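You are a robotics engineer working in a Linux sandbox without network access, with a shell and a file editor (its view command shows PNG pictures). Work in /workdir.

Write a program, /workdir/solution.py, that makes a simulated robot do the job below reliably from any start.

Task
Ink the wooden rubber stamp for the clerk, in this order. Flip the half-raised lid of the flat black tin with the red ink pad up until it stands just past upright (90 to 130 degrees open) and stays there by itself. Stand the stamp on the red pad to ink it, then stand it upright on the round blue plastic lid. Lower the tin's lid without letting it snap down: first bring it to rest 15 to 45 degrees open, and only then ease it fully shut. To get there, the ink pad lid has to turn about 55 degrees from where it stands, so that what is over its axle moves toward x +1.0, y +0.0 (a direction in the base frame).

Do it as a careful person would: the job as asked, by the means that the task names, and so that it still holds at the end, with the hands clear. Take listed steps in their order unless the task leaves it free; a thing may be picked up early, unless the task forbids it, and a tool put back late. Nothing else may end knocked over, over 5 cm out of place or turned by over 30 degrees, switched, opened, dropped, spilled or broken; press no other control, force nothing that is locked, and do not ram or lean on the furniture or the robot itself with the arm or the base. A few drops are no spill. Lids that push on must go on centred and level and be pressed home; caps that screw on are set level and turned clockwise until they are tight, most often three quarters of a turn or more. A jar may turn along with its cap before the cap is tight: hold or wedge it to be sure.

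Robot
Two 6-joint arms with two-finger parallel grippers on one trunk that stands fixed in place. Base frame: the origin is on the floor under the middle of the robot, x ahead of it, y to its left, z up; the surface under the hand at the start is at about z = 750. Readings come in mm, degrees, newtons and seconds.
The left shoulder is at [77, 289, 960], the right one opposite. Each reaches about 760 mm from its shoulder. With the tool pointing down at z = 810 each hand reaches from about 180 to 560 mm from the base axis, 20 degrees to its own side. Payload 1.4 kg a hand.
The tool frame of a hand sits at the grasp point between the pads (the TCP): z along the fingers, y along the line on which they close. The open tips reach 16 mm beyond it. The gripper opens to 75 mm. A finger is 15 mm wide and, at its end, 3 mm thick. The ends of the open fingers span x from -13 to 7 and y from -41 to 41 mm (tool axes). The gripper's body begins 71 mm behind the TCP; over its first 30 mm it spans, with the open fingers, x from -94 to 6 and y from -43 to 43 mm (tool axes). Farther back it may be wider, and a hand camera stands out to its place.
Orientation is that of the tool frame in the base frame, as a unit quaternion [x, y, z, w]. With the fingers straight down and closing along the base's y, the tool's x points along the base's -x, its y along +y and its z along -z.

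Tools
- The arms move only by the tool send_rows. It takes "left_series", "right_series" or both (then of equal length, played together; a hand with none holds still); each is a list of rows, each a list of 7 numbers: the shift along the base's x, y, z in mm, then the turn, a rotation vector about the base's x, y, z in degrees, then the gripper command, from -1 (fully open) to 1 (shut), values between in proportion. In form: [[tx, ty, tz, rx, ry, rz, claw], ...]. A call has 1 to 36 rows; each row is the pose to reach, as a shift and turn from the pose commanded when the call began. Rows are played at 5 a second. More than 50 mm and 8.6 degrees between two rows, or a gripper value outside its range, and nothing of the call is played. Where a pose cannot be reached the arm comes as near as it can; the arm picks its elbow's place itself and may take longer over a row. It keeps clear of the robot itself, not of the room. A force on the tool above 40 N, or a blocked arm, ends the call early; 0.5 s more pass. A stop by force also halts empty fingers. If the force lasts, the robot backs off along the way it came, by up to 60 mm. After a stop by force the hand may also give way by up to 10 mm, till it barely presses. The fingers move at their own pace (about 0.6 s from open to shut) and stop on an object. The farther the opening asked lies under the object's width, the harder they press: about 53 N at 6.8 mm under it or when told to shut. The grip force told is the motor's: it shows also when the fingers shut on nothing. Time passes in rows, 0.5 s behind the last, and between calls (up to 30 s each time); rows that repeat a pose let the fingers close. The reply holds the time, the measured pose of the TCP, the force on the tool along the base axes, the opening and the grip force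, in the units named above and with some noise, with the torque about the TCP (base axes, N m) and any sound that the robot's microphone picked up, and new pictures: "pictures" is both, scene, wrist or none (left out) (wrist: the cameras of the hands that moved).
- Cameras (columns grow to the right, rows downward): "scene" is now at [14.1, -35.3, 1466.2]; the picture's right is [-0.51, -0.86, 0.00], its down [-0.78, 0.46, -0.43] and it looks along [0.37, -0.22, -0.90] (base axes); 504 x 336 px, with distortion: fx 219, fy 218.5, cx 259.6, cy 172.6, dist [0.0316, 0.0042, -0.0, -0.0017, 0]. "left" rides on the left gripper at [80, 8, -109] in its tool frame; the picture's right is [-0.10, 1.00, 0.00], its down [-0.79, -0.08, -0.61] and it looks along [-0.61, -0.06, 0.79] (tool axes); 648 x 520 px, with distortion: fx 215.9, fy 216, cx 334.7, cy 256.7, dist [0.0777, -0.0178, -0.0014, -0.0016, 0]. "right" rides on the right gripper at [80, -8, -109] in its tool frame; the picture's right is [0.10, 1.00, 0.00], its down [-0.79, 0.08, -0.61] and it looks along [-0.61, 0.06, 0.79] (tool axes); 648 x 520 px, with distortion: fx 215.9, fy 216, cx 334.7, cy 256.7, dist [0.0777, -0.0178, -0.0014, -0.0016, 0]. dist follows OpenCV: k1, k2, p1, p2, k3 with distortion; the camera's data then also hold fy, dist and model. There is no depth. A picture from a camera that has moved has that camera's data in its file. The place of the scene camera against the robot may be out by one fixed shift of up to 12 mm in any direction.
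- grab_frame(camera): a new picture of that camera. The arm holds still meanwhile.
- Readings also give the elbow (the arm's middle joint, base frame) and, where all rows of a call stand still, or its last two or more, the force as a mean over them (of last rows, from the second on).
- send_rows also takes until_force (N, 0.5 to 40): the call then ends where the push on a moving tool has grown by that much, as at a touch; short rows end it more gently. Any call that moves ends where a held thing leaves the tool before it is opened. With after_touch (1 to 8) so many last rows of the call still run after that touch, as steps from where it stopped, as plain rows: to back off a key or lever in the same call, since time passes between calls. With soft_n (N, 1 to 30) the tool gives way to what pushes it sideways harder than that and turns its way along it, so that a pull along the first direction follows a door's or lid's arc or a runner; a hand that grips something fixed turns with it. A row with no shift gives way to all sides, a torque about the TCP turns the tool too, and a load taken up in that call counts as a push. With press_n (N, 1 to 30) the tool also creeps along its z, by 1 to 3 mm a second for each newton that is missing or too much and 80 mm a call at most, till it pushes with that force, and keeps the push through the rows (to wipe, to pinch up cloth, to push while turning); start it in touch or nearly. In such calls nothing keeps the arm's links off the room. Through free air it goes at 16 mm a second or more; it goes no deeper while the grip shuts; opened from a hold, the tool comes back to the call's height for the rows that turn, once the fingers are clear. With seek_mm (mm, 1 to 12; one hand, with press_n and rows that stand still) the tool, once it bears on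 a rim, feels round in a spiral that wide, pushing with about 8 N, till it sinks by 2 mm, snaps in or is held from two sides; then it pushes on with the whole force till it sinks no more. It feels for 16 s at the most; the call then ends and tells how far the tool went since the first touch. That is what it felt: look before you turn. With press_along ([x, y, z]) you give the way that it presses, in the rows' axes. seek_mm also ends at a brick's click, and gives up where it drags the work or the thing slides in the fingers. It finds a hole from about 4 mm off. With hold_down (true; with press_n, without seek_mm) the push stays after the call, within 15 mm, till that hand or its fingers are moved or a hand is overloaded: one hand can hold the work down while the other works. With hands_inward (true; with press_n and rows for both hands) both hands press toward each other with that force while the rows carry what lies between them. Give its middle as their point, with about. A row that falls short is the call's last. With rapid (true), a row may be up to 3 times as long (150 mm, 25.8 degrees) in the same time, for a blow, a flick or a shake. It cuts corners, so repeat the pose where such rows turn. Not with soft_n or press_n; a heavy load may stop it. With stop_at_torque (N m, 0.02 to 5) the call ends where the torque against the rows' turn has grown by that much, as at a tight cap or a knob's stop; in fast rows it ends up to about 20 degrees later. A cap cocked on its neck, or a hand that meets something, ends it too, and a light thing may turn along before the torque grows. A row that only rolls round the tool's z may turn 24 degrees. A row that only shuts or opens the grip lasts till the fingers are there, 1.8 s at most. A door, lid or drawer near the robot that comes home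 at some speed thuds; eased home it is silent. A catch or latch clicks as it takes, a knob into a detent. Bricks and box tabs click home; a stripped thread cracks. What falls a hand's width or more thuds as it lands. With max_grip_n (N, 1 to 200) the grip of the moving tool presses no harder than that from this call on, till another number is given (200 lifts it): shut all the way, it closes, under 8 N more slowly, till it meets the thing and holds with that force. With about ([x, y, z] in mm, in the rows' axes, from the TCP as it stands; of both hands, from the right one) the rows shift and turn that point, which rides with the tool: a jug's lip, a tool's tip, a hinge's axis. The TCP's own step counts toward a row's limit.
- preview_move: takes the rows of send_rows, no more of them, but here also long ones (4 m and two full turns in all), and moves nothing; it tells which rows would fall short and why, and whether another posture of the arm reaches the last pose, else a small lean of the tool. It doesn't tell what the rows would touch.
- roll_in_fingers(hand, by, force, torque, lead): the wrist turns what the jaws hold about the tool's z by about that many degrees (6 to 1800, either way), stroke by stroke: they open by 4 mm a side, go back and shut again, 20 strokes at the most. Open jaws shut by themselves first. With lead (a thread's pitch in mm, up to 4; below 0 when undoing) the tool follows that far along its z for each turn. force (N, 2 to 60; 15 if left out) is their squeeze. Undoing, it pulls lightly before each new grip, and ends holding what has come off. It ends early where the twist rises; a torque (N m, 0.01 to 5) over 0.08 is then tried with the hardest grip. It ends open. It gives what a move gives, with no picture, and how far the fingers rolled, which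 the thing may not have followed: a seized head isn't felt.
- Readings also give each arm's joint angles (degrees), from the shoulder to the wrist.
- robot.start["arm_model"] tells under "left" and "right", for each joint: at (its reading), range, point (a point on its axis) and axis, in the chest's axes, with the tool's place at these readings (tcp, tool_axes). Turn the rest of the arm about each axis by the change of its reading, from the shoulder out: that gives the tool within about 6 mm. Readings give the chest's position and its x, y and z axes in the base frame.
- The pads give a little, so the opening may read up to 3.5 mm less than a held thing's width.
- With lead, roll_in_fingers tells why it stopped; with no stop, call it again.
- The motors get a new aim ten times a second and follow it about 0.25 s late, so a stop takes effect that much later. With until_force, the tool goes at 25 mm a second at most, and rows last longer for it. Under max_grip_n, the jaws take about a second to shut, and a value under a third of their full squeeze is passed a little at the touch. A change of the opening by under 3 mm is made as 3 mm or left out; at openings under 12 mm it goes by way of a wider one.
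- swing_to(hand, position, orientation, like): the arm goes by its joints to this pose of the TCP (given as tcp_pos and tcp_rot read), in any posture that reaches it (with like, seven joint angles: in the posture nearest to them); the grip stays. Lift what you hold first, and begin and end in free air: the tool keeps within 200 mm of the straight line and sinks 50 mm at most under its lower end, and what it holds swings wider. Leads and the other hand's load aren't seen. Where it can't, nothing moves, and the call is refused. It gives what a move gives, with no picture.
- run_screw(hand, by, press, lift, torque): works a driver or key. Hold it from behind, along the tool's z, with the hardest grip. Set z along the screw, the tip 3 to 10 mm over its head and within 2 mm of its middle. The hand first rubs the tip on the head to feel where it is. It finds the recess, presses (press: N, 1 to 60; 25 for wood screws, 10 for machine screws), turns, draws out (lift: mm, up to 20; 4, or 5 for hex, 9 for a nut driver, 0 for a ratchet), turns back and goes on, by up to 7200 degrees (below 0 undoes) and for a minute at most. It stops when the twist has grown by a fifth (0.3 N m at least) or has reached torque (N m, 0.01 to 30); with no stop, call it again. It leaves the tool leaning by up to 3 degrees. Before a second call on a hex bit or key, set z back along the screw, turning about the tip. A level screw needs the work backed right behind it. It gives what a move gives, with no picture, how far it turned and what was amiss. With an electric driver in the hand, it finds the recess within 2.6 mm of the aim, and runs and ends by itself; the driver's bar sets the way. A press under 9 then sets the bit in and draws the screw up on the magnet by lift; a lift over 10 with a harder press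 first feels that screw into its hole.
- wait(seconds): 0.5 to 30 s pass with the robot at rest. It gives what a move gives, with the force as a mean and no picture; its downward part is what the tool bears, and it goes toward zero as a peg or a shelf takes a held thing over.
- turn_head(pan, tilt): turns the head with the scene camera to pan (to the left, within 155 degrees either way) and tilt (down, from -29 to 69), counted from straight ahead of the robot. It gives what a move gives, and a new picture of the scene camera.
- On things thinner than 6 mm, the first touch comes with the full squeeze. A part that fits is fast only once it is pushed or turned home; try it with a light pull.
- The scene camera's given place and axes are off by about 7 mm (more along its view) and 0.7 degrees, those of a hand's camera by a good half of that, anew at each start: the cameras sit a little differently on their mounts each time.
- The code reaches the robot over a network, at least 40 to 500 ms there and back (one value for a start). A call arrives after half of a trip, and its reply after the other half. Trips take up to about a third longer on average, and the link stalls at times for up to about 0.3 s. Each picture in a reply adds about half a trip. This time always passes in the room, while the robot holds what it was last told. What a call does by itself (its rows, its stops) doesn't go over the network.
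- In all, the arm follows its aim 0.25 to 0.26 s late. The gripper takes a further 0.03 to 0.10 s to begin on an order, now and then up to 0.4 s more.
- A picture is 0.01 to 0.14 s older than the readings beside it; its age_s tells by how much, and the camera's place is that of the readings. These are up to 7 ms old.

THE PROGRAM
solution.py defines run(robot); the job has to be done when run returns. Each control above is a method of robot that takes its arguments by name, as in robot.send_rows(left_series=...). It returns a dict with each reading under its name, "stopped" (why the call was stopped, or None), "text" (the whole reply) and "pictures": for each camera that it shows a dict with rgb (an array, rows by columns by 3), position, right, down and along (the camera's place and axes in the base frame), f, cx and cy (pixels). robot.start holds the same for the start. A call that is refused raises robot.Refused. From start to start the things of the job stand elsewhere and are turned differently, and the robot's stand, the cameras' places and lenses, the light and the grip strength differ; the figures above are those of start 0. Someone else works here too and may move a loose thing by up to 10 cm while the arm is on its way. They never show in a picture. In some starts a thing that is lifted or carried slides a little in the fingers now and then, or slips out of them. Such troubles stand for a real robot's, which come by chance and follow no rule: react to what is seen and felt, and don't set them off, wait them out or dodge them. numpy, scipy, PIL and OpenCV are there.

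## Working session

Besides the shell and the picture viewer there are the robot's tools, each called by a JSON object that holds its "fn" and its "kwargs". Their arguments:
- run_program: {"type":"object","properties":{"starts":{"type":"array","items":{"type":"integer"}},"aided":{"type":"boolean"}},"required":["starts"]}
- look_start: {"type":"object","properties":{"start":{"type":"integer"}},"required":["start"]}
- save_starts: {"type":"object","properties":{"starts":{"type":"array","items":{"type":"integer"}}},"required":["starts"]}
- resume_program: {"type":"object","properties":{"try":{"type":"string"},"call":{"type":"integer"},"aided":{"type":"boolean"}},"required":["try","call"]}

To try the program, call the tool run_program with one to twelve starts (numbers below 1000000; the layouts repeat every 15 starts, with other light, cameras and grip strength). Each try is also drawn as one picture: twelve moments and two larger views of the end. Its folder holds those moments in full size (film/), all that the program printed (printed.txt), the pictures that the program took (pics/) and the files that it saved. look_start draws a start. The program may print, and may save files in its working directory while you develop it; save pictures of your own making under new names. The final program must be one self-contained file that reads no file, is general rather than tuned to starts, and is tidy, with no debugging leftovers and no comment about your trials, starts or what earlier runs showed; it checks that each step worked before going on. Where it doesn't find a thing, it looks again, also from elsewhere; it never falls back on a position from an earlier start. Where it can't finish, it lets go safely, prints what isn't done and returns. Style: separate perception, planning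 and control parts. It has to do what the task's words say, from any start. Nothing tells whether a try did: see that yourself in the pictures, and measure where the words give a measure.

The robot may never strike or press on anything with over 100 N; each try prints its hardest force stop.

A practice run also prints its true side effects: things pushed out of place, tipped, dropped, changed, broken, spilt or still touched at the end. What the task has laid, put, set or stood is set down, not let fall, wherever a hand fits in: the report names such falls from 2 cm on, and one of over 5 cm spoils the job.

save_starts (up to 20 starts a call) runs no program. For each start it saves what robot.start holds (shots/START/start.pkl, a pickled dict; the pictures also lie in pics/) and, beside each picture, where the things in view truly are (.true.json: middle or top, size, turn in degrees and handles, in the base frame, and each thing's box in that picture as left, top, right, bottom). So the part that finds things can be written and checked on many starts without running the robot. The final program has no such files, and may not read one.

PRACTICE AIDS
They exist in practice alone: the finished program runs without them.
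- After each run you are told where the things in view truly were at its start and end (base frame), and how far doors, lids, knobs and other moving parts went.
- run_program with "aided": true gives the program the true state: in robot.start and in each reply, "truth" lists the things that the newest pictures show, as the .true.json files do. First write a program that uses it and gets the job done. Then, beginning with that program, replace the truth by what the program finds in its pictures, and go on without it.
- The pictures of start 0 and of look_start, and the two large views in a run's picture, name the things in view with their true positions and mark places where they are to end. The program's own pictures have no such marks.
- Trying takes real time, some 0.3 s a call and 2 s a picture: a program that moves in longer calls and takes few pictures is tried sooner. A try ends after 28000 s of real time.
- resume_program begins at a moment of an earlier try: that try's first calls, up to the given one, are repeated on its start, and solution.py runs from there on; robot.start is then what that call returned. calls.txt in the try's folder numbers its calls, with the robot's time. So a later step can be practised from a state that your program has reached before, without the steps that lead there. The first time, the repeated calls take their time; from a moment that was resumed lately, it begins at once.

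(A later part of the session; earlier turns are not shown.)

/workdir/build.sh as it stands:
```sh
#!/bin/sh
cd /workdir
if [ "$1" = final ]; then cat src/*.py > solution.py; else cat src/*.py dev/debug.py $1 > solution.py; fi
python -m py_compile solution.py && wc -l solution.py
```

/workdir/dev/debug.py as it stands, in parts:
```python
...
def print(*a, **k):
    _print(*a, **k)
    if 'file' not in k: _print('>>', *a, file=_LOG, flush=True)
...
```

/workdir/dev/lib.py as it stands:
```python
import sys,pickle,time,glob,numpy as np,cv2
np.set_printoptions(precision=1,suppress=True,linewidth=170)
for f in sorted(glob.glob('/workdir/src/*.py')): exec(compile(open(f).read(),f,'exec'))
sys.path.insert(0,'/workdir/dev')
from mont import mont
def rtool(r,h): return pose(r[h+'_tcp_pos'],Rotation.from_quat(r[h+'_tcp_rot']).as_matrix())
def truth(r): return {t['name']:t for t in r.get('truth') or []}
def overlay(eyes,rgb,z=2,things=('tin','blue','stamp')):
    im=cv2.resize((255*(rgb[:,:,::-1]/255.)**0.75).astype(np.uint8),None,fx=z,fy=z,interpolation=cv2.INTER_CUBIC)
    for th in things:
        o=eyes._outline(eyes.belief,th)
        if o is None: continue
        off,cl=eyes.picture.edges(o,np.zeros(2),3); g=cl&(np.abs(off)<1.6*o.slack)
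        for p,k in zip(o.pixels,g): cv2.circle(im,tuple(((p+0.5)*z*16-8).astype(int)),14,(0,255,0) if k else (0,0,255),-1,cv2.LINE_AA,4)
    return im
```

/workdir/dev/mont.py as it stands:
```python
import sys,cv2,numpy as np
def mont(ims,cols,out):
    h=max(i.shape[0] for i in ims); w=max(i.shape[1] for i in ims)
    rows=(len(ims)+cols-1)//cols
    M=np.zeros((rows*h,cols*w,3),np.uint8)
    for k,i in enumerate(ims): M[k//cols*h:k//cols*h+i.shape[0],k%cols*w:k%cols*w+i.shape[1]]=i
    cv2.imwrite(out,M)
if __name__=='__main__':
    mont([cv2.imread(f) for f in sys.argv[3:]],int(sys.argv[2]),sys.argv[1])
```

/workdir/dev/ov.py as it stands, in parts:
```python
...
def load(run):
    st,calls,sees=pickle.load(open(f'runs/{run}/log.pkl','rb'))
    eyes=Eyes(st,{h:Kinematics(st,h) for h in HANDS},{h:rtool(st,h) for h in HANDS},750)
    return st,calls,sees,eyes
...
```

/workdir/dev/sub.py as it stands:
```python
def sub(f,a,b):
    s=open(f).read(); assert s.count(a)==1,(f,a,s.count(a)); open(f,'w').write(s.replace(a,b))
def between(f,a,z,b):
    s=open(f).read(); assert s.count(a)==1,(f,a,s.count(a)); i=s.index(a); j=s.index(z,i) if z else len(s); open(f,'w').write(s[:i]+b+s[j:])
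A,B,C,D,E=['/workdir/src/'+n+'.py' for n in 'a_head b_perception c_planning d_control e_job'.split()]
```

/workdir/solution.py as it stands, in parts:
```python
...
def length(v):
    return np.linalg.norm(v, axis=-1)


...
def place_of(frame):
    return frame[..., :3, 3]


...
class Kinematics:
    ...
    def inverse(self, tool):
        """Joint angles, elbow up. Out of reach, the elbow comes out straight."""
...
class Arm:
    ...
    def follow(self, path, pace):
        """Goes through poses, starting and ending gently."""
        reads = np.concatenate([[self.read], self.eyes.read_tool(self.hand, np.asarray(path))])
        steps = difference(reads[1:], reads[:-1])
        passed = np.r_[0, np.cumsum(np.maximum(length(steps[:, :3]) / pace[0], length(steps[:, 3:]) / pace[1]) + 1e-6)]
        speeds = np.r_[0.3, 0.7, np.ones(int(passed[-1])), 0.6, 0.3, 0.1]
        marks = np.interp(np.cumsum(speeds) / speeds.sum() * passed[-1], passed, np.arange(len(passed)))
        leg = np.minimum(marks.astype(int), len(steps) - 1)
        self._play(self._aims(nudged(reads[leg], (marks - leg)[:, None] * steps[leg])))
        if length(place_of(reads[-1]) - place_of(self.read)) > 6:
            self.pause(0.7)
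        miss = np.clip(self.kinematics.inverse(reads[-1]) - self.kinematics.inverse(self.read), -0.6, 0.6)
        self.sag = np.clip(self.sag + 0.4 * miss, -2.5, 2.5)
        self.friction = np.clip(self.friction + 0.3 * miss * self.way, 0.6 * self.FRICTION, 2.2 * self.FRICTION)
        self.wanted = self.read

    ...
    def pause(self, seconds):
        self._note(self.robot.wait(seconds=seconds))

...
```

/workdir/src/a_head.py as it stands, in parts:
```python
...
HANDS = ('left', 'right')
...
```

{"fn": "run_program", "kwargs": {"starts": [30,31,32,34,35], "aided": true}}

```text
start 30: the program ran to its end; ended at 198 s after 92 calls; force stops 0; side effects: none; picture: runs/019_start30/film.png
truly, at the start (base frame, mm): ink pad lid middle [441.0, 50.0, 796.0], turned to 54.9 degrees (shut 0.0, open 180.0); rubber stamp middle [574.0, -168.0, 789.0], turned -83.0 degrees; ink pad middle [420.0, 50.0, 757.0], turned -90.0 degrees; tub lid middle [350.0, -150.0, 755.0], turned -90.0 degrees; ballpoint pen middle [664.0, -100.0, 755.0], turned -4.0 degrees; desk drawer middle [431.0, -33.0, 613.0], slid to 21.0 (shut 0.0, open 320.0); pen cap middle [666.0, -43.0, 756.0], turned -4.0 degrees; stiff large envelope middle [522.0, 300.0, 820.0], turned -82.0 degrees; stiff large envelope middle [524.0, 300.0, 821.0], turned -82.0 degrees; stiff large envelope middle [523.0, 305.0, 824.0], turned -82.0 degrees; large envelope middle [523.0, 307.0, 826.0], its own corners [[355.0, 384.0, 826.0], [389.0, 178.0, 826.0], [691.0, 229.0, 826.0], [656.0, 435.0, 826.0]], 100% lying open; stiff large envelope middle [521.0, 306.0, 823.0], turned -82.0 degrees; stiff large envelope middle [520.0, 304.0, 819.0], turned -82.0 degrees; stiff large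 envelope middle [521.0, 302.0, 817.0], turned -82.0 degrees; stiff large envelope middle [521.0, 302.0, 816.0], turned -82.0 degrees; large envelope middle [529.0, 305.0, 827.0], its own corners [[361.0, 383.0, 829.0], [396.0, 177.0, 827.0], [697.0, 227.0, 829.0], [663.0, 433.0, 826.0]], 100% lying open
truly, at the end (base frame, mm): ink pad lid middle [421.0, 53.0, 769.0], turned to -0.0 degrees (shut 0.0, open 180.0); rubber stamp middle [350.0, -152.0, 800.0], turned -99.0 degrees; ink pad middle [421.0, 53.0, 757.0], turned -91.0 degrees; tub lid middle [350.0, -150.0, 755.0], turned -90.0 degrees; large envelope middle [523.0, 307.0, 826.0], its own corners [[355.0, 384.0, 826.0], [389.0, 178.0, 826.0], [691.0, 229.0, 826.0], [656.0, 435.0, 826.0]], 100% lying open; stiff large envelope middle [521.0, 306.0, 823.0], turned -82.0 degrees; stiff large envelope middle [523.0, 305.0, 824.0], turned -82.0 degrees; stiff large envelope middle [520.0, 304.0, 819.0], turned -82.0 degrees; stiff large envelope middle [522.0, 300.0, 820.0], turned -82.0 degrees; stiff large envelope middle [524.0, 300.0, 821.0], turned -82.0 degrees; stiff large envelope middle [521.0, 302.0, 817.0], turned -82.0 degrees; stiff large envelope middle [517.0, 313.0, 809.0], turned -82.0 degrees; stiff large envelope middle [521.0, 302.0, 816.0], turned -82.0 degrees; stiff large envelope middle [521.0, 306.0, 815.0], turned -82.0 degrees; stiff large envelope middle [518.0, 314.0, 811.0], turned -82.0 degrees; stiff large envelope middle [516.0, 314.0, 808.0], turned -82.0 degrees
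truly, parts that move: ink pad lid turns from 0 (shut) to 180 (open) degrees: 54.9 at the start, -0 to 106.1 on the way, -0 at the end; desk drawer slides from 0 (shut) to 320 (open) mm: 21 at the start, 21 to 21 on the way, 21 at the end
Done.

start 31: the program ran to its end; ended at 218 s after 95 calls; force stops 0; side effects: none; picture: runs/019_start31/film.png
truly, at the start (base frame, mm): ink pad lid middle [441.0, 150.0, 796.0], turned to 54.9 degrees (shut 0.0, open 180.0); rubber stamp middle [516.0, -66.0, 789.0], turned 51.0 degrees; ink pad middle [420.0, 150.0, 757.0], turned -90.0 degrees; tub lid middle [350.0, -50.0, 755.0], turned -90.0 degrees; stiff large envelope middle [524.0, 400.0, 821.0], turned -82.0 degrees; stiff large envelope middle [522.0, 400.0, 820.0], turned -82.0 degrees; stiff large envelope middle [523.0, 405.0, 824.0], turned -82.0 degrees; large envelope middle [523.0, 407.0, 826.0], its own corners [[355.0, 484.0, 826.0], [389.0, 278.0, 826.0], [691.0, 329.0, 826.0], [656.0, 535.0, 826.0]], 100% lying open; stiff large envelope middle [521.0, 406.0, 823.0], turned -82.0 degrees; stiff large envelope middle [520.0, 404.0, 819.0], turned -82.0 degrees; stiff large envelope middle [521.0, 402.0, 817.0], turned -82.0 degrees; stiff large envelope middle [521.0, 402.0, 816.0], turned -82.0 degrees; large envelope middle [529.0, 405.0, 827.0], its own corners [[361.0, 483.0, 829.0], [396.0, 277.0, 827.0], [697.0, 327.0, 829.0], [663.0, 533.0, 826.0]], 100% lying open; stiff large envelope middle [521.0, 406.0, 815.0], turned -82.0 degrees; stiff large envelope middle [521.0, 406.0, 813.0], turned -82.0 degrees; stiff large envelope middle [517.0, 413.0, 809.0], turned -82.0 degrees
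truly, at the end (base frame, mm): ink pad lid middle [422.0, 153.0, 769.0], turned to -0.0 degrees (shut 0.0, open 180.0); rubber stamp middle [349.0, -53.0, 800.0], turned 56.0 degrees; ink pad middle [422.0, 153.0, 757.0], turned -91.0 degrees; tub lid middle [350.0, -50.0, 755.0], turned -90.0 degrees; large envelope middle [523.0, 407.0, 826.0], its own corners [[355.0, 484.0, 826.0], [389.0, 278.0, 826.0], [691.0, 329.0, 826.0], [656.0, 535.0, 826.0]], 100% lying open; stiff large envelope middle [521.0, 406.0, 823.0], turned -82.0 degrees; stiff large envelope middle [523.0, 405.0, 824.0], turned -82.0 degrees; stiff large envelope middle [520.0, 404.0, 819.0], turned -82.0 degrees; stiff large envelope middle [522.0, 400.0, 820.0], turned -82.0 degrees; stiff large envelope middle [524.0, 400.0, 821.0], turned -82.0 degrees; stiff large envelope middle [521.0, 402.0, 817.0], turned -82.0 degrees; stiff large envelope middle [521.0, 402.0, 816.0], turned -82.0 degrees; stiff large envelope middle [521.0, 406.0, 815.0], turned -82.0 degrees; large envelope middle [529.0, 405.0, 827.0], its own corners [[361.0, 483.0, 829.0], [396.0, 277.0, 827.0], [697.0, 327.0, 829.0], [663.0, 533.0, 826.0]], 100% lying open; stiff large envelope middle [521.0, 406.0, 813.0], turned -82.0 degrees; stiff large envelope middle [517.0, 413.0, 809.0], turned -82.0 degrees
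truly, parts that move: ink pad lid turns from 0 (shut) to 180 (open) degrees: 54.9 at the start, -0 to 104.2 on the way, -0 at the end; desk drawer slides from 0 (shut) to 320 (open) mm: 21 at the start, 21 to 21 on the way, 21 at the end
Done.

start 32: the program ran to its end; ended at 200 s after 103 calls; force stops 0; side effects: none; picture: runs/019_start32/film.png
truly, at the start (base frame, mm): ink pad lid middle [491.0, 150.0, 796.0], turned to 54.9 degrees (shut 0.0, open 180.0); rubber stamp middle [644.0, -21.0, 789.0], turned 98.0 degrees; ink pad middle [470.0, 150.0, 757.0], turned -90.0 degrees; tub lid middle [400.0, -50.0, 755.0], turned -90.0 degrees; large envelope middle [573.0, 407.0, 826.0], its own corners [[404.0, 484.0, 826.0], [439.0, 278.0, 826.0], [741.0, 329.0, 826.0], [706.0, 535.0, 826.0]], 100% lying open; stiff large envelope middle [573.0, 405.0, 824.0], turned -82.0 degrees; stiff large envelope middle [571.0, 406.0, 823.0], turned -82.0 degrees; stiff large envelope middle [572.0, 401.0, 820.0], turned -82.0 degrees; stiff large envelope middle [574.0, 400.0, 821.0], turned -82.0 degrees; stiff large envelope middle [570.0, 404.0, 819.0], turned -82.0 degrees; stiff large envelope middle [571.0, 402.0, 817.0], turned -82.0 degrees; stiff large envelope middle [571.0, 402.0, 816.0], turned -82.0 degrees; large envelope middle [579.0, 405.0, 827.0], its own corners [[411.0, 483.0, 829.0], [446.0, 277.0, 827.0], [747.0, 327.0, 829.0], [713.0, 533.0, 826.0]], 100% lying open; stiff large envelope middle [571.0, 407.0, 815.0], turned -82.0 degrees; stiff large envelope middle [571.0, 406.0, 813.0], turned -82.0 degrees; stiff large envelope middle [567.0, 413.0, 809.0], turned -82.0 degrees
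truly, at the end (base frame, mm): ink pad lid middle [471.0, 153.0, 769.0], turned to -0.0 degrees (shut 0.0, open 180.0); rubber stamp middle [400.0, -49.0, 800.0], turned 71.0 degrees; ink pad middle [471.0, 153.0, 757.0], turned -91.0 degrees; tub lid middle [400.0, -50.0, 755.0], turned -90.0 degrees; stiff large envelope middle [571.0, 406.0, 823.0], turned -82.0 degrees; large envelope middle [573.0, 407.0, 826.0], its own corners [[404.0, 484.0, 826.0], [439.0, 278.0, 826.0], [741.0, 329.0, 826.0], [706.0, 535.0, 826.0]], 100% lying open; stiff large envelope middle [573.0, 405.0, 824.0], turned -82.0 degrees; stiff large envelope middle [570.0, 404.0, 819.0], turned -82.0 degrees; stiff large envelope middle [572.0, 401.0, 820.0], turned -82.0 degrees; stiff large envelope middle [574.0, 400.0, 821.0], turned -82.0 degrees; stiff large envelope middle [571.0, 402.0, 817.0], turned -82.0 degrees; stiff large envelope middle [571.0, 402.0, 816.0], turned -82.0 degrees; stiff large envelope middle [571.0, 407.0, 815.0], turned -82.0 degrees; stiff large envelope middle [571.0, 406.0, 813.0], turned -82.0 degrees; stiff large envelope middle [567.0, 413.0, 809.0], turned -82.0 degrees; stiff large envelope middle [566.0, 414.0, 808.0], turned -82.0 degrees
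truly, parts that move: ink pad lid turns from 0 (shut) to 180 (open) degrees: 54.9 at the start, -0 to 105.7 on the way, -0 at the end; desk drawer slides from 0 (shut) to 320 (open) mm: 21 at the start, 21 to 21 on the way, 21 at the end
Done.

start 34: the program ran to its end; ended at 201 s after 96 calls; force stops 0; side effects: none; picture: runs/019_start34/film.png
truly, at the start (base frame, mm): ink pad lid middle [541.0, 50.0, 796.0], turned to 54.9 degrees (shut 0.0, open 180.0); rubber stamp middle [625.0, -200.0, 789.0], turned -24.0 degrees; ink pad middle [520.0, 50.0, 757.0], turned -90.0 degrees; tub lid middle [450.0, -150.0, 755.0], turned -90.0 degrees; stiff large envelope middle [622.0, 300.0, 820.0], turned -82.0 degrees; stiff large envelope middle [620.0, 304.0, 819.0], turned -82.0 degrees; stiff large envelope middle [624.0, 300.0, 821.0], turned -82.0 degrees; stiff large envelope middle [621.0, 306.0, 823.0], turned -82.0 degrees; stiff large envelope middle [621.0, 302.0, 817.0], turned -82.0 degrees; stiff large envelope middle [623.0, 305.0, 824.0], turned -82.0 degrees; stiff large envelope middle [621.0, 302.0, 816.0], turned -82.0 degrees; large envelope middle [623.0, 307.0, 826.0], its own corners [[455.0, 384.0, 826.0], [489.0, 178.0, 826.0], [791.0, 229.0, 826.0], [756.0, 435.0, 826.0]], 100% lying open; stiff large envelope middle [621.0, 306.0, 815.0], turned -82.0 degrees; stiff large envelope middle [621.0, 306.0, 813.0], turned -82.0 degrees; stiff large envelope middle [617.0, 313.0, 809.0], turned -82.0 degrees; stiff large envelope middle [614.0, 310.0, 797.0], turned -84.0 degrees
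truly, at the end (base frame, mm): ink pad lid middle [521.0, 53.0, 769.0], turned to -0.0 degrees (shut 0.0, open 180.0); rubber stamp middle [451.0, -153.0, 800.0], turned 78.0 degrees; ink pad middle [521.0, 53.0, 757.0], turned -90.0 degrees; tub lid middle [450.0, -150.0, 755.0], turned -90.0 degrees; large envelope middle [623.0, 307.0, 826.0], its own corners [[455.0, 384.0, 826.0], [489.0, 178.0, 826.0], [791.0, 229.0, 826.0], [756.0, 435.0, 826.0]], 100% lying open; stiff large envelope middle [621.0, 306.0, 823.0], turned -82.0 degrees; stiff large envelope middle [623.0, 305.0, 824.0], turned -82.0 degrees; stiff large envelope middle [620.0, 304.0, 819.0], turned -82.0 degrees; stiff large envelope middle [617.0, 313.0, 809.0], turned -82.0 degrees; stiff large envelope middle [616.0, 314.0, 808.0], turned -82.0 degrees; stiff large envelope middle [622.0, 300.0, 820.0], turned -82.0 degrees; stiff large envelope middle [618.0, 314.0, 811.0], turned -82.0 degrees; stiff large envelope middle [621.0, 302.0, 817.0], turned -82.0 degrees; stiff large envelope middle [616.0, 314.0, 807.0], turned -82.0 degrees; stiff large envelope middle [624.0, 300.0, 821.0], turned -82.0 degrees; stiff large envelope middle [621.0, 302.0, 816.0], turned -82.0 degrees
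truly, parts that move: ink pad lid turns from 0 (shut) to 180 (open) degrees: 54.9 at the start, -0 to 106.1 on the way, -0 at the end; desk drawer slides from 0 (shut) to 320 (open) mm: 21 at the start, 21 to 21 on the way, 21 at the end
Done.

start 35: the program ran to its end; ended at 200 s after 98 calls; force stops 0; side effects: none; picture: runs/019_start35/film.png
truly, at the start (base frame, mm): ink pad lid middle [541.0, 150.0, 796.0], turned to 54.9 degrees (shut 0.0, open 180.0); rubber stamp middle [611.0, 83.0, 789.0], turned 110.0 degrees; ink pad middle [520.0, 150.0, 757.0], turned -90.0 degrees; tub lid middle [450.0, -50.0, 755.0], turned -90.0 degrees; stiff large envelope middle [620.0, 404.0, 819.0], turned -82.0 degrees; stiff large envelope middle [622.0, 400.0, 820.0], turned -82.0 degrees; stiff large envelope middle [621.0, 406.0, 823.0], turned -82.0 degrees; stiff large envelope middle [624.0, 400.0, 821.0], turned -82.0 degrees; stiff large envelope middle [623.0, 405.0, 824.0], turned -82.0 degrees; stiff large envelope middle [621.0, 402.0, 817.0], turned -82.0 degrees; large envelope middle [623.0, 407.0, 826.0], its own corners [[455.0, 484.0, 826.0], [489.0, 278.0, 826.0], [791.0, 329.0, 826.0], [756.0, 535.0, 826.0]], 100% lying open; stiff large envelope middle [621.0, 402.0, 816.0], turned -82.0 degrees; stiff large envelope middle [621.0, 406.0, 815.0], turned -82.0 degrees; stiff large envelope middle [621.0, 406.0, 813.0], turned -82.0 degrees; stiff large envelope middle [617.0, 413.0, 809.0], turned -82.0 degrees; stiff large envelope middle [614.0, 411.0, 800.0], turned -83.0 degrees
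truly, at the end (base frame, mm): ink pad lid middle [521.0, 153.0, 769.0], turned to -0.0 degrees (shut 0.0, open 180.0); rubber stamp middle [448.0, -50.0, 800.0], turned 80.0 degrees; ink pad middle [521.0, 153.0, 757.0], turned -90.0 degrees; tub lid middle [450.0, -50.0, 755.0], turned -90.0 degrees; stiff large envelope middle [621.0, 406.0, 823.0], turned -82.0 degrees; large envelope middle [623.0, 407.0, 826.0], its own corners [[455.0, 484.0, 826.0], [489.0, 278.0, 826.0], [791.0, 329.0, 826.0], [756.0, 535.0, 826.0]], 100% lying open; stiff large envelope middle [620.0, 404.0, 819.0], turned -82.0 degrees; stiff large envelope middle [623.0, 405.0, 824.0], turned -82.0 degrees; stiff large envelope middle [622.0, 400.0, 820.0], turned -82.0 degrees; stiff large envelope middle [624.0, 400.0, 821.0], turned -82.0 degrees; stiff large envelope middle [621.0, 402.0, 817.0], turned -82.0 degrees; stiff large envelope middle [621.0, 402.0, 816.0], turned -82.0 degrees; stiff large envelope middle [621.0, 406.0, 815.0], turned -82.0 degrees; stiff large envelope middle [617.0, 413.0, 809.0], turned -82.0 degrees; stiff large envelope middle [621.0, 406.0, 813.0], turned -82.0 degrees; stiff large envelope middle [616.0, 414.0, 808.0], turned -82.0 degrees
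truly, parts that move: ink pad lid turns from 0 (shut) to 180 (open) degrees: 54.9 at the start, -0 to 104.6 on the way, -0 at the end; desk drawer slides from 0 (shut) to 320 (open) mm: 21 at the start, 21 to 21 on the way, 21 at the end
Done.
```

```bash
cd /workdir && grep -e '!!' -e 'PEEK' runs/019*/trace.txt | sed 's/runs.0//; s/_start/:/; s/.trace.txt//; s/PEEK//' | tr '\n' ';'
```

```text
19:30: before h3.9 w66 2.6;19:30:   !! 80 send_rows ['heard: thud'];19:30: after  -0.0;19:31: before h3.8 w65 2.9;19:31:   !! 83 send_rows ['heard: thud'];19:31: after  -0.0;19:32: before h4.1 w68 3.5;19:32:   !! 91 send_rows ['heard: thud'];19:32: after  -0.0;19:34: before h4.6 w73 3.6;19:34:   !! 84 send_rows ['heard: thud'];19:34: after  -0.0;19:35:   !! 83 send_rows ['heard: thud'];19:35: before h1.4 w42 -0.0;19:35: after  -0.0;
```

```bash
cd /workdir && cp /tmp/src_018/*.py src/ && cp /tmp/debug_018.py dev/debug.py && python - <<'EOF'
exec(open('dev/sub.py').read())
sub(D,'''        miss = np.clip(self.kinematics.inverse(reads[-1])''','''        if length(place_of(reads[-1]) - place_of(self.read)) > 6:
            self.pause(0.7)
        miss = np.clip(self.kinematics.inverse(reads[-1])''')
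EOF
./build.sh final; awk 'length>120{print FILENAME": "FNR": "length}' src/*.py; python -m pyflakes solution.py 2>&1 | head; cat src/e_job.py | sed -n 1,135p
```

```text
1578 solution.py
src/b_perception.py: 316: 123
src/b_perception.py: 371: 122
src/c_planning.py: 138: 126
src/c_planning.py: 159: 127
src/c_planning.py: 265: 124
python3.13: No module named pyflakes

# ======================================================================================
# The job
# ======================================================================================

NAMES = {'tin': 'tin', 'blue': 'blue lid', 'stamp': 'stamp'}


class Job:
    """The steps of the task. Each is tried until a picture shows that it is done."""

    TRIES = 8

    def __init__(self, robot):
        start = robot.start
        reads = {hand: read_pose(start, hand) for hand in HANDS}
        self.eyes = Eyes(start, {hand: Kinematics(start, hand) for hand in HANDS}, reads, TABLE_HEIGHT)
        self.plan = Planner(self.eyes)
        self.arms = {hand: Arm(robot, hand, self.eyes) for hand in HANDS}
        self.arm = self.idle = None
        self.unsure = set(THINGS)
        for hand in HANDS:
            self.unsure -= self.eyes.see(Picture(start['pictures'][hand], hand, self.arms[hand].opening), self.unsure)

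    @property
    def belief(self):
        return self.eyes.belief

    def run(self):
        steps = [('find the tin, the stamp and the blue lid', self.survey),
                 ('open the lid', lambda: self.set_lid(105, 95, 124)),
                 ('stand the stamp on the pad', lambda: self.stand_stamp('tin')),
                 ('stand the stamp on the blue lid', lambda: self.stand_stamp('blue')),
                 ('lower the lid part way', lambda: self.set_lid(31, 17, 42)),
                 ('shut the lid', self.shut_lid),
                 ('see that the stamp still stands on the blue lid', self.review)]
        for index, (_, step) in enumerate(steps):
            if not self.attempt(step):
                print('Not done:', '; '.join(name for name, _ in steps[index:]))
                break
        else:
            print('Done.')
        if not self.attempt(self.clear_hands):
            print('Not done: clear the hands')

    def attempt(self, step):
        """Repeats a step until it tells that its aim is reached, getting free after any trouble."""
        troubles, stuck = 0, False
        for _ in range(self.TRIES):
            try:
                if stuck:
                    self.get_free()
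                stuck = False
                if step():
                    return True
            except Trouble as trouble:
                print('Trouble:', trouble)
                troubles, stuck = troubles + 1, True
                if troubles > 1:
                    self.plan.shunned[self.arm.hand].append(self.arm.tool)
        return False

    # Moving about

    def use(self, hand):
        """Makes this the working hand; the other one is drawn in."""
        if self.arm is not self.arms[hand]:
            self.arm = other = self.arms['left' if hand == 'right' else 'right']
            self.travel(self.plan.rest(other.hand))
            self.arm, self.idle = self.arms[hand], other

    def travel(self, target):
        self.arm.follow(self.plan.route(self.arm.hand, self.arm.tool, target, self.arm.opening), BRISK)

    def get_free(self):
        """Lifts the hand off whatever it has met. Anything may have been moved meanwhile."""
        self.unsure = set(THINGS)
        if self.belief.holder:
            self.arm.pause(0.5)
            if self.holds_stamp():
                self.arm.follow([self.plan.hovering(self.arm.tool, self.belief.stamp)], SLOW)
                return
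            self.belief.let_go(self.arm.tool, (15, 15, 6, 6, 6, 15))
        self.arm.follow([self.plan.above(self.arm.hand, self.arm.tool)], CAREFUL)

    def clear_hands(self):
        if self.belief.holder:
            self.set_down()
        for self.arm in self.arms.values():
            self.travel(self.plan.rest(self.arm.hand))
        return True

    # Looking

    def place(self, thing):
        return place_of(getattr(self.belief, thing))

    def look(self, *wanted, arm=None):
        self.unsure |= set(wanted)
        seen = self.eyes.see((arm or self.arm).picture(), self.unsure)
        self.unsure -= seen
        return seen

    def inspect(self, thing):
        """Sees a thing from above: where it is believed to be, else all over the table."""
        points, used = self.plan.lookouts(), []
        if thing in self.belief.known:
            points = [self.place(thing)] * 3 + list(self.plan.lookouts(self.place(thing)))
        for point in points:
            view = self.plan.view(point, HANDS, used)
            if view:
                used.append(view[1])
                self.use(view[0])
                self.travel(view[1])
                if thing in self.look(thing):
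                    return
        raise Trouble(f'the {NAMES[thing]} is nowhere to be seen')

    def locate(self, *things):
        """Finds those of the things whose place is in doubt."""
        if self.unsure & set(things):
            self.look()
        for thing in things:
            if thing in self.unsure:
                self.inspect(thing)

    def confirm(self, *things):
        self.unsure |= set(things)
        self.locate(*things)

    def expect(self, thing):
        """Looks again to make sure that a thing is where it was; with the other hand if it is hidden."""
        before = self.place(thing)
        if thing not in self.look(thing):
            if self.eyes.in_view(thing):
```

```bash
cd /workdir && cat > dev/moves.py <<'EOF'
exec(open('/workdir/dev/lib.py').read())
for f in sorted(glob.glob('runs/*/log.pkl')):
    try: st,calls=pickle.load(open(f,'rb'))[:2]
    except Exception: continue
    last={}; tcp={h:st[h+'_tcp_pos'] for h in HANDS if h+'_tcp_pos' in st}
    for i,(name,kw,r) in enumerate(calls):
        for h in HANDS:
            if h+'_tcp_pos' in r: tcp[h]=r[h+'_tcp_pos']
        if name!='grab_frame': continue
        for k,t in truth(r).items():
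            if k in('ink pad','tub lid'):
                c=np.array(t['centre']); h=kw['camera']
                if k in last and length(c-last[k][0])>25: print(f.split('/')[1],k,'calls',last[k][1],i+1,'by',(c-last[k][0])[:2],t['yaw'],'tcp-rel before',last[k][2]-last[k][0],'after',tcp[h]-last[k][0],'lid',truth(r).get('ink pad lid',{}).get('now'))
                last[k]=(c,i+1,np.array(tcp[h]))
EOF
python dev/moves.py; ls runs | wc -l
```

```text
53Traceback (most recent call last):
  File "/workdir/dev/moves.py", line 6, in <module>
    for i,(name,kw,r) in enumerate(calls):
          ^^^^^^^^^^^
ValueError: too many values to unpack (expected 3)
```

```bash
cd /workdir && cat build.sh && wc -l src/*.py && cat src/a_head.py src/e_job.py
```

```text
#!/bin/sh
cd /workdir
if [ "$1" = final ]; then cat src/*.py > solution.py; else cat src/*.py dev/debug.py $1 > solution.py; fi
python -m py_compile solution.py && wc -l solution.py
  292 src/a_head.py
  490 src/b_perception.py
  382 src/c_planning.py
  126 src/d_control.py
  288 src/e_job.py
 1578 total
"""Ink a rubber stamp: open the tin, stand the stamp on the pad, then on the blue lid, shut the tin.

Units are mm and degrees, poses are 4 x 4 matrices. The parts:
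  geometry    poses, the arms' kinematics, the shapes of the things and of the hand
  perception  fits the shapes' outlines to the hand cameras' pictures; one Gaussian estimate
              holds the things' poses and the errors of the arms' readings
  planning    picks hands, grasps, pushes and paths that are in reach and clear
  control     moves an arm to where its hand truly has to be
  job         the steps of the task, each checked before the next
"""
import copy
from collections import namedtuple

import cv2
import numpy as np
from scipy.spatial import ConvexHull
from scipy.spatial.transform import Rotation

HANDS = ('left', 'right')
THINGS = ('tin', 'blue', 'stamp')


class Trouble(Exception):
    """A step could not be done the way it was tried."""


# ======================================================================================
# Geometry
# ======================================================================================

X_AXIS, Y_AXIS, UP = np.eye(3)
inv = np.linalg.inv


def length(v):
    return np.linalg.norm(v, axis=-1)


def unit(v):
    return v / (length(v)[..., None] + 1e-12)


def dot(a, b):
    return (a * b).sum(-1)


def wrap(angle, period=360.0):
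    return (angle + period / 2) % period - period / 2


def turn(vector):
    """Rotation matrices of rotation vectors."""
    v = np.radians(np.asarray(vector, float))
    if v.ndim == 1:
        return cv2.Rodrigues(v)[0]
    return Rotation.from_rotvec(v.reshape(-1, 3)).as_matrix().reshape(v.shape + (3,))


def turn_about(axis, angle):
    return turn(axis * np.asarray(angle, float)[..., None])


def turn_vector(matrix):
    return np.degrees(Rotation.from_matrix(matrix.reshape(-1, 3, 3)).as_rotvec()).reshape(matrix.shape[:-1])


def angle_about(axis, a, b):
    """The turn about the axis that takes a's side to b's."""
    return np.degrees(np.arctan2(dot(axis, np.cross(a, b)), dot(a, b) - dot(a, axis) * dot(b, axis)))


def heading(v):
    return np.degrees(np.arctan2(v[..., 1], v[..., 0]))


def apply(matrix, v):
    return (matrix @ v[..., None])[..., 0]


def pose(place=(0, 0, 0), axes=np.eye(3)):
    place = np.asarray(place, float)
    out = np.zeros(np.broadcast_shapes(place.shape[:-1], axes.shape[:-2]) + (4, 4))
    out[..., :3, :3], out[..., :3, 3], out[..., 3, 3] = axes, place, 1
    return out


def place_of(frame):
    return frame[..., :3, 3]


def axes_of(frame):
    return frame[..., :3, :3]


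def put(frame, points):
    """Points given in a frame, in the frame's parent."""
    return np.asarray(points, float) @ np.swapaxes(axes_of(frame), -1, -2) + frame[..., None, :3, 3]


def shifted(frame, by):
    return pose(place_of(frame) + by, axes_of(frame))


def nudged(frame, by):
    """The frame shifted by the first three numbers and turned on the spot by the last three."""
    return pose(place_of(frame) + by[..., :3], turn(by[..., 3:]) @ axes_of(frame))


def difference(to, start):
    """The nudge that takes one frame to the other."""
    to, start = np.broadcast_arrays(to, start)
    spin = turn_vector(axes_of(to) @ np.swapaxes(axes_of(start), -1, -2))
    return np.concatenate([place_of(to) - place_of(start), spin], -1)


def line(start, end, steps=8):
    shares = np.linspace(0, 1, steps + 1)[:, None]
    return nudged(start[..., None, :, :], shares * difference(end, start)[..., None, :])


def grid(*values):
    return [v.ravel() for v in np.meshgrid(*[np.asarray(v, float) for v in values], indexing='ij')]


def tool_axes(bearing, lean):
    """Fingers down and closing level, then leant forward and swung round to a bearing."""
    return turn_about(UP, bearing) @ turn_about(-Y_AXIS, lean) @ np.diag([-1.0, 1.0, -1.0])


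class Kinematics:
    """An arm with an upright first axis, three parallel axes and two that cross in the wrist."""

    def __init__(self, start, hand):
        model = start['arm_model'][hand]
        joints = [i for i, axis in enumerate(model['axis']) if any(axis)]
        chest = pose(start['chest position'], np.array(start['chest axes']).T)
        self.home = np.array(model['at'])[joints]
        self.limits = np.array(model['range'])[joints]
        self.points = put(chest, np.array(model['point'])[joints])
        self.axes = unit(np.array(model['axis'])[joints] @ axes_of(chest).T)
        self.tool = chest @ pose(model['tcp'], turn(turn_vector(np.array(model['tool_axes']).T)))
        self.wrist = self.points[5] + self.axes[5] * dot(self.points[4] - self.points[5], self.axes[5])
        self.home_jacobian = self.jacobian(self.home)

    def forward(self, angles):
        """The tool's pose, and a point and the direction of each joint's axis."""
        moved, points, axes = pose(np.zeros(angles.shape[:-1] + (3,))), [], []
        for i, (point, axis) in enumerate(zip(self.points, self.axes)):
            points.append(apply(axes_of(moved), point) + place_of(moved))
            axes.append(apply(axes_of(moved), axis))
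            spin = turn_about(axis, angles[..., i] - self.home[i])
            moved = moved @ pose(point - apply(spin, point), spin)
        return moved @ self.tool, np.stack(points, -2), np.stack(axes, -2)

    def inverse(self, tool):
        """Joint angles, elbow up. Out of reach, the elbow comes out straight."""
        base, shoulder, elbow, cuff = self.points[:4]
        upright, across, _, _, tilt, roll = self.axes
        spin = axes_of(tool) @ axes_of(self.tool).T
        wrist = place_of(tool) + apply(spin, self.wrist - place_of(self.tool))
        first = angle_about(upright, self.wrist - base, wrist - base)
        back = turn_about(upright, -first)
        wrist, spin = apply(back, wrist - base) + base, back @ spin
        pointing = apply(spin, roll)
        pitch = angle_about(across, np.cross(across, roll), np.cross(across, pointing))
        span = wrist + apply(turn_about(across, pitch), cuff - self.wrist) - shoulder
        upper, fore = elbow - shoulder, cuff - elbow
        cosine = (dot(span, span) - dot(upper, upper) - dot(fore, fore)) / (2 * length(upper) * length(fore))
        bend = angle_about(across, upper, fore)
        third = np.sign(bend) * np.degrees(np.arccos(np.clip(cosine, -1, 1))) - bend
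        second = angle_about(across, upper + apply(turn_about(across, third), fore), span)
        spin = turn_about(across, -pitch) @ spin
        fifth = angle_about(tilt, roll, apply(spin, roll))
        sixth = angle_about(roll, tilt, apply(turn_about(tilt, -fifth) @ spin, tilt))
        return wrap(self.home + np.stack([first, second, third, pitch - second - third, fifth, sixth], -1))

    def rolled(self, tool, angles):
        """The tool's poses after these turns of the last joint."""
        wrist = pose(put(inv(self.tool), [self.wrist])[0])
        return tool @ wrist @ pose(axes=turn_about(self.axes[5] @ axes_of(self.tool), angles)) @ inv(wrist)

    def room(self, angles):
        """Degrees left to the nearest joint limit; a nearly straight elbow counts as a limit."""
        left = np.minimum(angles - self.limits[:, 0], self.limits[:, 1] - angles)
        return np.minimum(left.min(-1), (angles[..., 2] - 14) / 2)

    def jacobian(self, angles):
        tool, points, axes = self.forward(angles)
        shifts = np.radians(np.cross(axes, place_of(tool)[..., None, :] - points))
        return np.swapaxes(np.concatenate([shifts, axes], -1), -1, -2)

    def error_basis(self, tool):
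        """How the tool is nudged by offsets of the six joints and by a misplaced base."""
        joints = self.jacobian(self.inverse(tool))
        joints[..., :3, :] -= self.home_jacobian[:3]
        base = np.zeros(joints.shape) + np.eye(6)
        lever = place_of(tool) - place_of(self.tool)
        base[..., :3, 3:] = np.radians(np.cross(lever[..., None, :], np.eye(3)))
        return np.concatenate([joints, base], -1)


class Solid:
    """A convex part of a thing, of one material."""

    def __init__(self, corners, material):
        self.corners, self.material = np.asarray(corners, float), material
        self.middle = self.corners.mean(0)
        self.radius = length(self.corners - self.middle).max()
        hull = ConvexHull(self.corners)
        self.planes = hull.equations
        self.edges = np.array([(*np.delete(hull.simplices[face], k), face, other)
                               for face in range(len(self.planes))
                               for k, other in enumerate(hull.neighbors[face])
                               if face < other and dot(self.planes[face, :3], self.planes[other, :3]) < 0.99999])

    def rim(self, eye):
        """Both ends of each edge on the outline seen from the eye."""
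        facing = self.planes[:, :3] @ eye + self.planes[:, 3] > 0
        edges = self.edges[facing[self.edges[:, 2]] != facing[self.edges[:, 3]]]
        return self.corners[edges[:, 0]], self.corners[edges[:, 1]]

    def depth(self, eye, rays):
        """How far each unit ray from the eye goes before it meets the solid."""
        out = np.full(len(rays), np.inf)
        towards = self.middle - eye
        near = dot(towards, towards) - (rays @ towards) ** 2 < self.radius ** 2
        if near.any():
            slope = rays[near] @ self.planes[:, :3].T + 1e-12
            far = -(self.planes[:, :3] @ eye + self.planes[:, 3]) / slope
            enter, leave = np.where(slope < 0, far, 0).max(1), np.where(slope > 0, far, np.inf).min(1)
            out[near] = np.where(enter < leave, enter, np.inf)
        return out


def block(material, xs, ys, zs):
    return Solid(np.stack(grid(xs, ys, zs), -1), material)


def lathe(material, profile, sides=20):
    ring = apply(turn_about(UP, np.arange(sides) * 360 / sides), X_AXIS)
    return Solid(np.vstack([radius * ring + height * UP for radius, height in profile]), material)


# The tin's frame lies under its middle, x towards the hinge. The lid's frame is on the hinge.
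HINGE = np.array([37.0, 0.0, 12.0])
LID_LENGTH, LID_INSIDE, LID_OUTSIDE = 73.0, 0.4, 8.6
LID_TOUCH = 10.1
PAD_HEIGHT, BLUE_HEIGHT, BLUE_RADIUS = 14.5, 10.6, 55.8
# The stamp's frame is in the middle of its knob, x along the block, z up the handle.
KNOB_HEIGHT, KNOB_RADIUS = 63.0, 15.0
SOLE = np.stack(grid((-30, 30), (-11.5, 11.5), [-KNOB_HEIGHT]), -1)
FULL_OPENING = 75.0
TABLE_HEIGHT = 750.0
# Cuts through a finger from its tip on: x, z and thickness at the front, then at the back.
FINGER_CUTS = [((7.0, 14.3, 2.4), (-4.2, 16.0, 2.0)), ((8.5, -13.2, 5.9), (-17.4, 1.0, 4.0)),
               ((8.9, -50.4, 20.9), (-43.1, -40.3, 18.0)), ((9.0, -68.0, 27.0), (-66.0, -68.0, 27.0))]


def finger_cut(index, side):
    return [(x, side * y, z) for x, z, thick in FINGER_CUTS[index] for y in (0, thick)]


def finger(side):
    return [Solid(finger_cut(i, side) + finger_cut(i + 1, side), material)
            for i, material in enumerate(('finger', 'finger', 'hand'))]


SHAPES = {
    'tin': [block('tin', (-35.4, 35.4), (-54.2, 54.2), (0, 12)), block('pad', (-31, 31), (-49.7, 49.7), (12, 14.8)),
            block('pin', (35.4, 38.5), (-42, 42), (10.5, 13.5))],
    'lid': [block('tin', (-LID_LENGTH, -0.6), (-54.7, 54.7), (LID_INSIDE, LID_OUTSIDE))],
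    'blue': [lathe('blue', [(BLUE_RADIUS, 0), (BLUE_RADIUS, BLUE_HEIGHT)], 48)],
    'stamp': [block('rubber', (-30, 30), (-11.5, 11.5), (-63, -60.2)),
              block('wood', (-31.7, 31.7), (-12.6, 12.6), (-60.2, -43.9)),
              block('label', (-28, 28), (-12.9, -12.5), (-59.1, -46.5)),
              lathe('wood', [(8.5, -43.9), (6, -30.6)]), lathe('wood', [(6, -30.6), (8.1, -15.4)]),
              lathe('wood', [(8.1, -15.4), (14.1, -4.8), (15.2, 3.7), (10.0, 13.0)])],
    'finger+': finger(1),
    'finger-': finger(-1),
    'palm': [block('hand', (-94, 10), (-68, 68), (-100, -60))],
}
BODIES = {'fingers': ('finger+', 'finger-'), 'tin': ('tin', 'lid'), 'blue': ('blue',), 'stamp': ('stamp',)}


def is_fallen(stamp):
    return axes_of(stamp)[2, 2] < 0.85


def lid_pose(tin, angle):
    return tin @ pose(HINGE, turn_about(Y_AXIS, angle))



# ======================================================================================
# The job
# ======================================================================================

NAMES = {'tin': 'tin', 'blue': 'blue lid', 'stamp': 'stamp'}


class Job:
    """The steps of the task. Each is tried until a picture shows that it is done."""

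    TRIES = 8

    def __init__(self, robot):
        start = robot.start
        reads = {hand: read_pose(start, hand) for hand in HANDS}
        self.eyes = Eyes(start, {hand: Kinematics(start, hand) for hand in HANDS}, reads, TABLE_HEIGHT)
        self.plan = Planner(self.eyes)
        self.arms = {hand: Arm(robot, hand, self.eyes) for hand in HANDS}
        self.arm = self.idle = None
        self.unsure = set(THINGS)
        for hand in HANDS:
            self.unsure -= self.eyes.see(Picture(start['pictures'][hand], hand, self.arms[hand].opening), self.unsure)

    @property
    def belief(self):
        return self.eyes.belief

    def run(self):
        steps = [('find the tin, the stamp and the blue lid', self.survey),
                 ('open the lid', lambda: self.set_lid(105, 95, 124)),
                 ('stand the stamp on the pad', lambda: self.stand_stamp('tin')),
                 ('stand the stamp on the blue lid', lambda: self.stand_stamp('blue')),
                 ('lower the lid part way', lambda: self.set_lid(31, 17, 42)),
                 ('shut the lid', self.shut_lid),
                 ('see that the stamp still stands on the blue lid', self.review)]
        for index, (_, step) in enumerate(steps):
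            if not self.attempt(step):
                print('Not done:', '; '.join(name for name, _ in steps[index:]))
                break
        else:
            print('Done.')
        if not self.attempt(self.clear_hands):
            print('Not done: clear the hands')

    def attempt(self, step):
        """Repeats a step until it tells that its aim is reached, getting free after any trouble."""
        troubles, stuck = 0, False
        for _ in range(self.TRIES):
            try:
                if stuck:
                    self.get_free()
                stuck = False
                if step():
                    return True
            except Trouble as trouble:
                print('Trouble:', trouble)
                troubles, stuck = troubles + 1, True
                if troubles > 1:
                    self.plan.shunned[self.arm.hand].append(self.arm.tool)
        return False

    # Moving about

    def use(self, hand):
        """Makes this the working hand; the other one is drawn in."""
        if self.arm is not self.arms[hand]:
            self.arm = other = self.arms['left' if hand == 'right' else 'right']
            self.travel(self.plan.rest(other.hand))
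            self.arm, self.idle = self.arms[hand], other

    def travel(self, target):
        self.arm.follow(self.plan.route(self.arm.hand, self.arm.tool, target, self.arm.opening), BRISK)

    def get_free(self):
        """Lifts the hand off whatever it has met. Anything may have been moved meanwhile."""
        self.unsure = set(THINGS)
        if self.belief.holder:
            self.arm.pause(0.5)
            if self.holds_stamp():
                self.arm.follow([self.plan.hovering(self.arm.tool, self.belief.stamp)], SLOW)
                return
            self.belief.let_go(self.arm.tool, (15, 15, 6, 6, 6, 15))
        self.arm.follow([self.plan.above(self.arm.hand, self.arm.tool)], CAREFUL)

    def clear_hands(self):
        if self.belief.holder:
            self.set_down()
        for self.arm in self.arms.values():
            self.travel(self.plan.rest(self.arm.hand))
        return True

    # Looking

    def place(self, thing):
        return place_of(getattr(self.belief, thing))

    def look(self, *wanted, arm=None):
        self.unsure |= set(wanted)
        seen = self.eyes.see((arm or self.arm).picture(), self.unsure)
        self.unsure -= seen
        return seen

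    def inspect(self, thing):
        """Sees a thing from above: where it is believed to be, else all over the table."""
        points, used = self.plan.lookouts(), []
        if thing in self.belief.known:
            points = [self.place(thing)] * 3 + list(self.plan.lookouts(self.place(thing)))
        for point in points:
            view = self.plan.view(point, HANDS, used)
            if view:
                used.append(view[1])
                self.use(view[0])
                self.travel(view[1])
                if thing in self.look(thing):
                    return
        raise Trouble(f'the {NAMES[thing]} is nowhere to be seen')

    def locate(self, *things):
        """Finds those of the things whose place is in doubt."""
        if self.unsure & set(things):
            self.look()
        for thing in things:
            if thing in self.unsure:
                self.inspect(thing)

    def confirm(self, *things):
        self.unsure |= set(things)
        self.locate(*things)

    def expect(self, thing):
        """Looks again to make sure that a thing is where it was; with the other hand if it is hidden."""
        before = self.place(thing)
        if thing not in self.look(thing):
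            if self.eyes.in_view(thing):
                raise Trouble(f'the {NAMES[thing]} is not to be seen where it was')
            self.look(arm=self.idle)
        if length(self.place(thing) - before) > 15:
            raise Trouble(f'the {NAMES[thing]} has been moved')

    def survey(self):
        self.inspect('stamp')
        self.locate('blue')
        self.inspect('tin')
        return True

    def review(self):
        self.inspect('stamp')
        return self.stand_stamp('blue')

    # The lid

    def set_lid(self, angle, lowest, highest):
        """Brings the lid to rest, by itself, between two angles."""
        self.locate('tin')
        if not lowest < self.belief.lid_angle < highest:
            self.turn_lid(angle)
        self.arm.pause(1.5)
        self.confirm('tin')
        return lowest < self.belief.lid_angle < highest

    def shut_lid(self):
        self.locate('tin')
        self.turn_lid(0)
        self.confirm('tin')
        return self.belief.lid_angle < 3

    def turn_lid(self, angle):
        push = self.plan.push(angle)
        self.use(push.hand)
        self.arm.grip(push.opening)
        self.travel(self.plan.stroke(push)[0])
        self.expect('tin')
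        self.arm.settle(self.plan.stroke(push)[0], 5)
        self.arm.go(self.plan.stroke(push)[1], CAREFUL, 5)
        self.expect('tin')
        path = self.plan.stroke(push)
        self.arm.settle(path[1], 3)
        self.belief.expect_lid(angle, 9)
        if angle:
            self.arm.follow(path[2:-2], SLOW)
        else:
            self.ease_home(path[2:-2])
        self.arm.follow(path[-2:], CAREFUL)

    def ease_home(self, arc):
        """Follows the arc until the lid is nearly shut, rolls it home with one finger and feels that it is."""
        shut = place_of(arc[-1])[2]
        self.arm.follow([*arc[place_of(arc)[:, 2] > shut + 8.5], shifted(arc[-1], 6.5 * UP)], SLOW)
        for _ in range(8):
            if place_of(self.arm.tool)[2] > shut + 5.9:
                self.arm.sink(1.0)
        self.arm.roll(self.plan.easing(self.arm.hand, self.arm.tool))
        self.arm.touch_down(0, 0.3)

    # The stamp

    def stands_on(self, name):
        """Whether the stamp stands upright, with its whole sole on the pad or the blue lid."""
        sole, middle = put(self.belief.stamp, SOLE), self.plan.site(name).point - KNOB_HEIGHT * UP
        if abs(sole[:, 2] - middle[2]).max() > 4:
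            return False
        if name == 'tin':
            return (abs(put(inv(self.belief.tin), sole)[:, :2]) < (30, 49)).all()
        return (length(sole - middle) < BLUE_RADIUS - 8).all()

    def stand_stamp(self, name):
        if not self.belief.holder:
            self.locate('stamp', name)
            if not self.stands_on(name):
                self.pick_stamp(name)
        if self.belief.holder:
            self.put_stamp(name)
        self.arm.pause(1.0)
        self.confirm('stamp', name)
        return self.stands_on(name)

    def pick_stamp(self, goal):
        grasp = self.plan.grasp(self.plan.site(goal))
        self.use(grasp.hand)
        self.arm.grip(grasp.opening)
        self.travel(self.plan.approach(self.plan.gripping(grasp))[0])
        self.expect('stamp')
        path = self.plan.approach(self.plan.gripping(grasp))
        self.arm.settle(path[0], 5)
        self.arm.follow(path[1:], CAREFUL)
        self.expect('stamp')
        self.arm.settle(self.plan.gripping(grasp), 2.5)
        self.arm.grip(0)
        self.arm.pause(0.5)
        if abs(self.arm.opening - 2 * KNOB_RADIUS) > 8:
            self.arm.grip(grasp.opening)
            raise Trouble('the fingers missed the knob')
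        self.belief.take_hold(self.arm.hand, self.arm.tool)
        self.arm.go(self.plan.hovering(self.arm.tool, self.belief.stamp), SLOW, 4)

    def holds_stamp(self):
        return self.arm.opening > 8

    def check_hold(self, *wanted):
        """Sees how the stamp sits in the fingers now."""
        if not self.holds_stamp():
            raise Trouble('the stamp has slipped out of the fingers')
        self.belief.fade('stamp', 1.0, (2, 0.3, 2, 1.5, 4, 2))
        self.look('stamp', *wanted)

    def put_stamp(self, goal):
        """Stands the held stamp on the goal, or else somewhere on the way there."""
        self.check_hold()
        for _ in range(self.TRIES):
            delivery = self.plan.delivery(self.arm.hand, self.arm.tool, self.belief.stamp, self.plan.site(goal))
            if not delivery:
                break
            if self.deliver(delivery):
                return self.set_down(delivery.opening)
        return self.set_down()

    def deliver(self, delivery):
        """Brings the stamp to just over its site. Gives up if the site moves or the stamp slides."""
        site, end = delivery.site, delivery.path[-1]
        self.arm.follow(delivery.path, CAREFUL)
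        self.arm.settle(end, 5)
        if site.name in THINGS:
            self.check_hold(site.name)
            if site.name in self.unsure:
                self.look(arm=self.idle)
            site = self.plan.site(site.name)
        target = self.plan.placing(site, axes_of(end), self.belief.stamp)
        if length(site.point - delivery.site.point) > 12 or length(difference(target, end)[3:]) > 10:
            return False
        self.arm.go(shifted(target, 7 * UP), SLOW, 3)
        self.check_hold()
        if length(difference(self.plan.placing(site, axes_of(target), self.belief.stamp), target)) < 7:
            return True
        self.arm.go(self.plan.hovering(self.arm.tool, self.belief.stamp), SLOW, 4)
        return False

    def set_down(self, opening=50):
        """Lowers the held stamp until it is borne, and lets go of it."""
        sole = put(self.arm.tool @ self.belief.stamp, SOLE)
        self.arm.touch_down(min(corner[2] - self.belief.support(corner) for corner in sole), 0.7)
        self.belief.let_go(self.arm.tool, (3, 3, 1.5, 1, 1, 4))
        self.arm.grip(opening)
        self.arm.follow(self.plan.approach(self.arm.tool)[::-1], CAREFUL)


def run(robot):
    Job(robot).run()
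```

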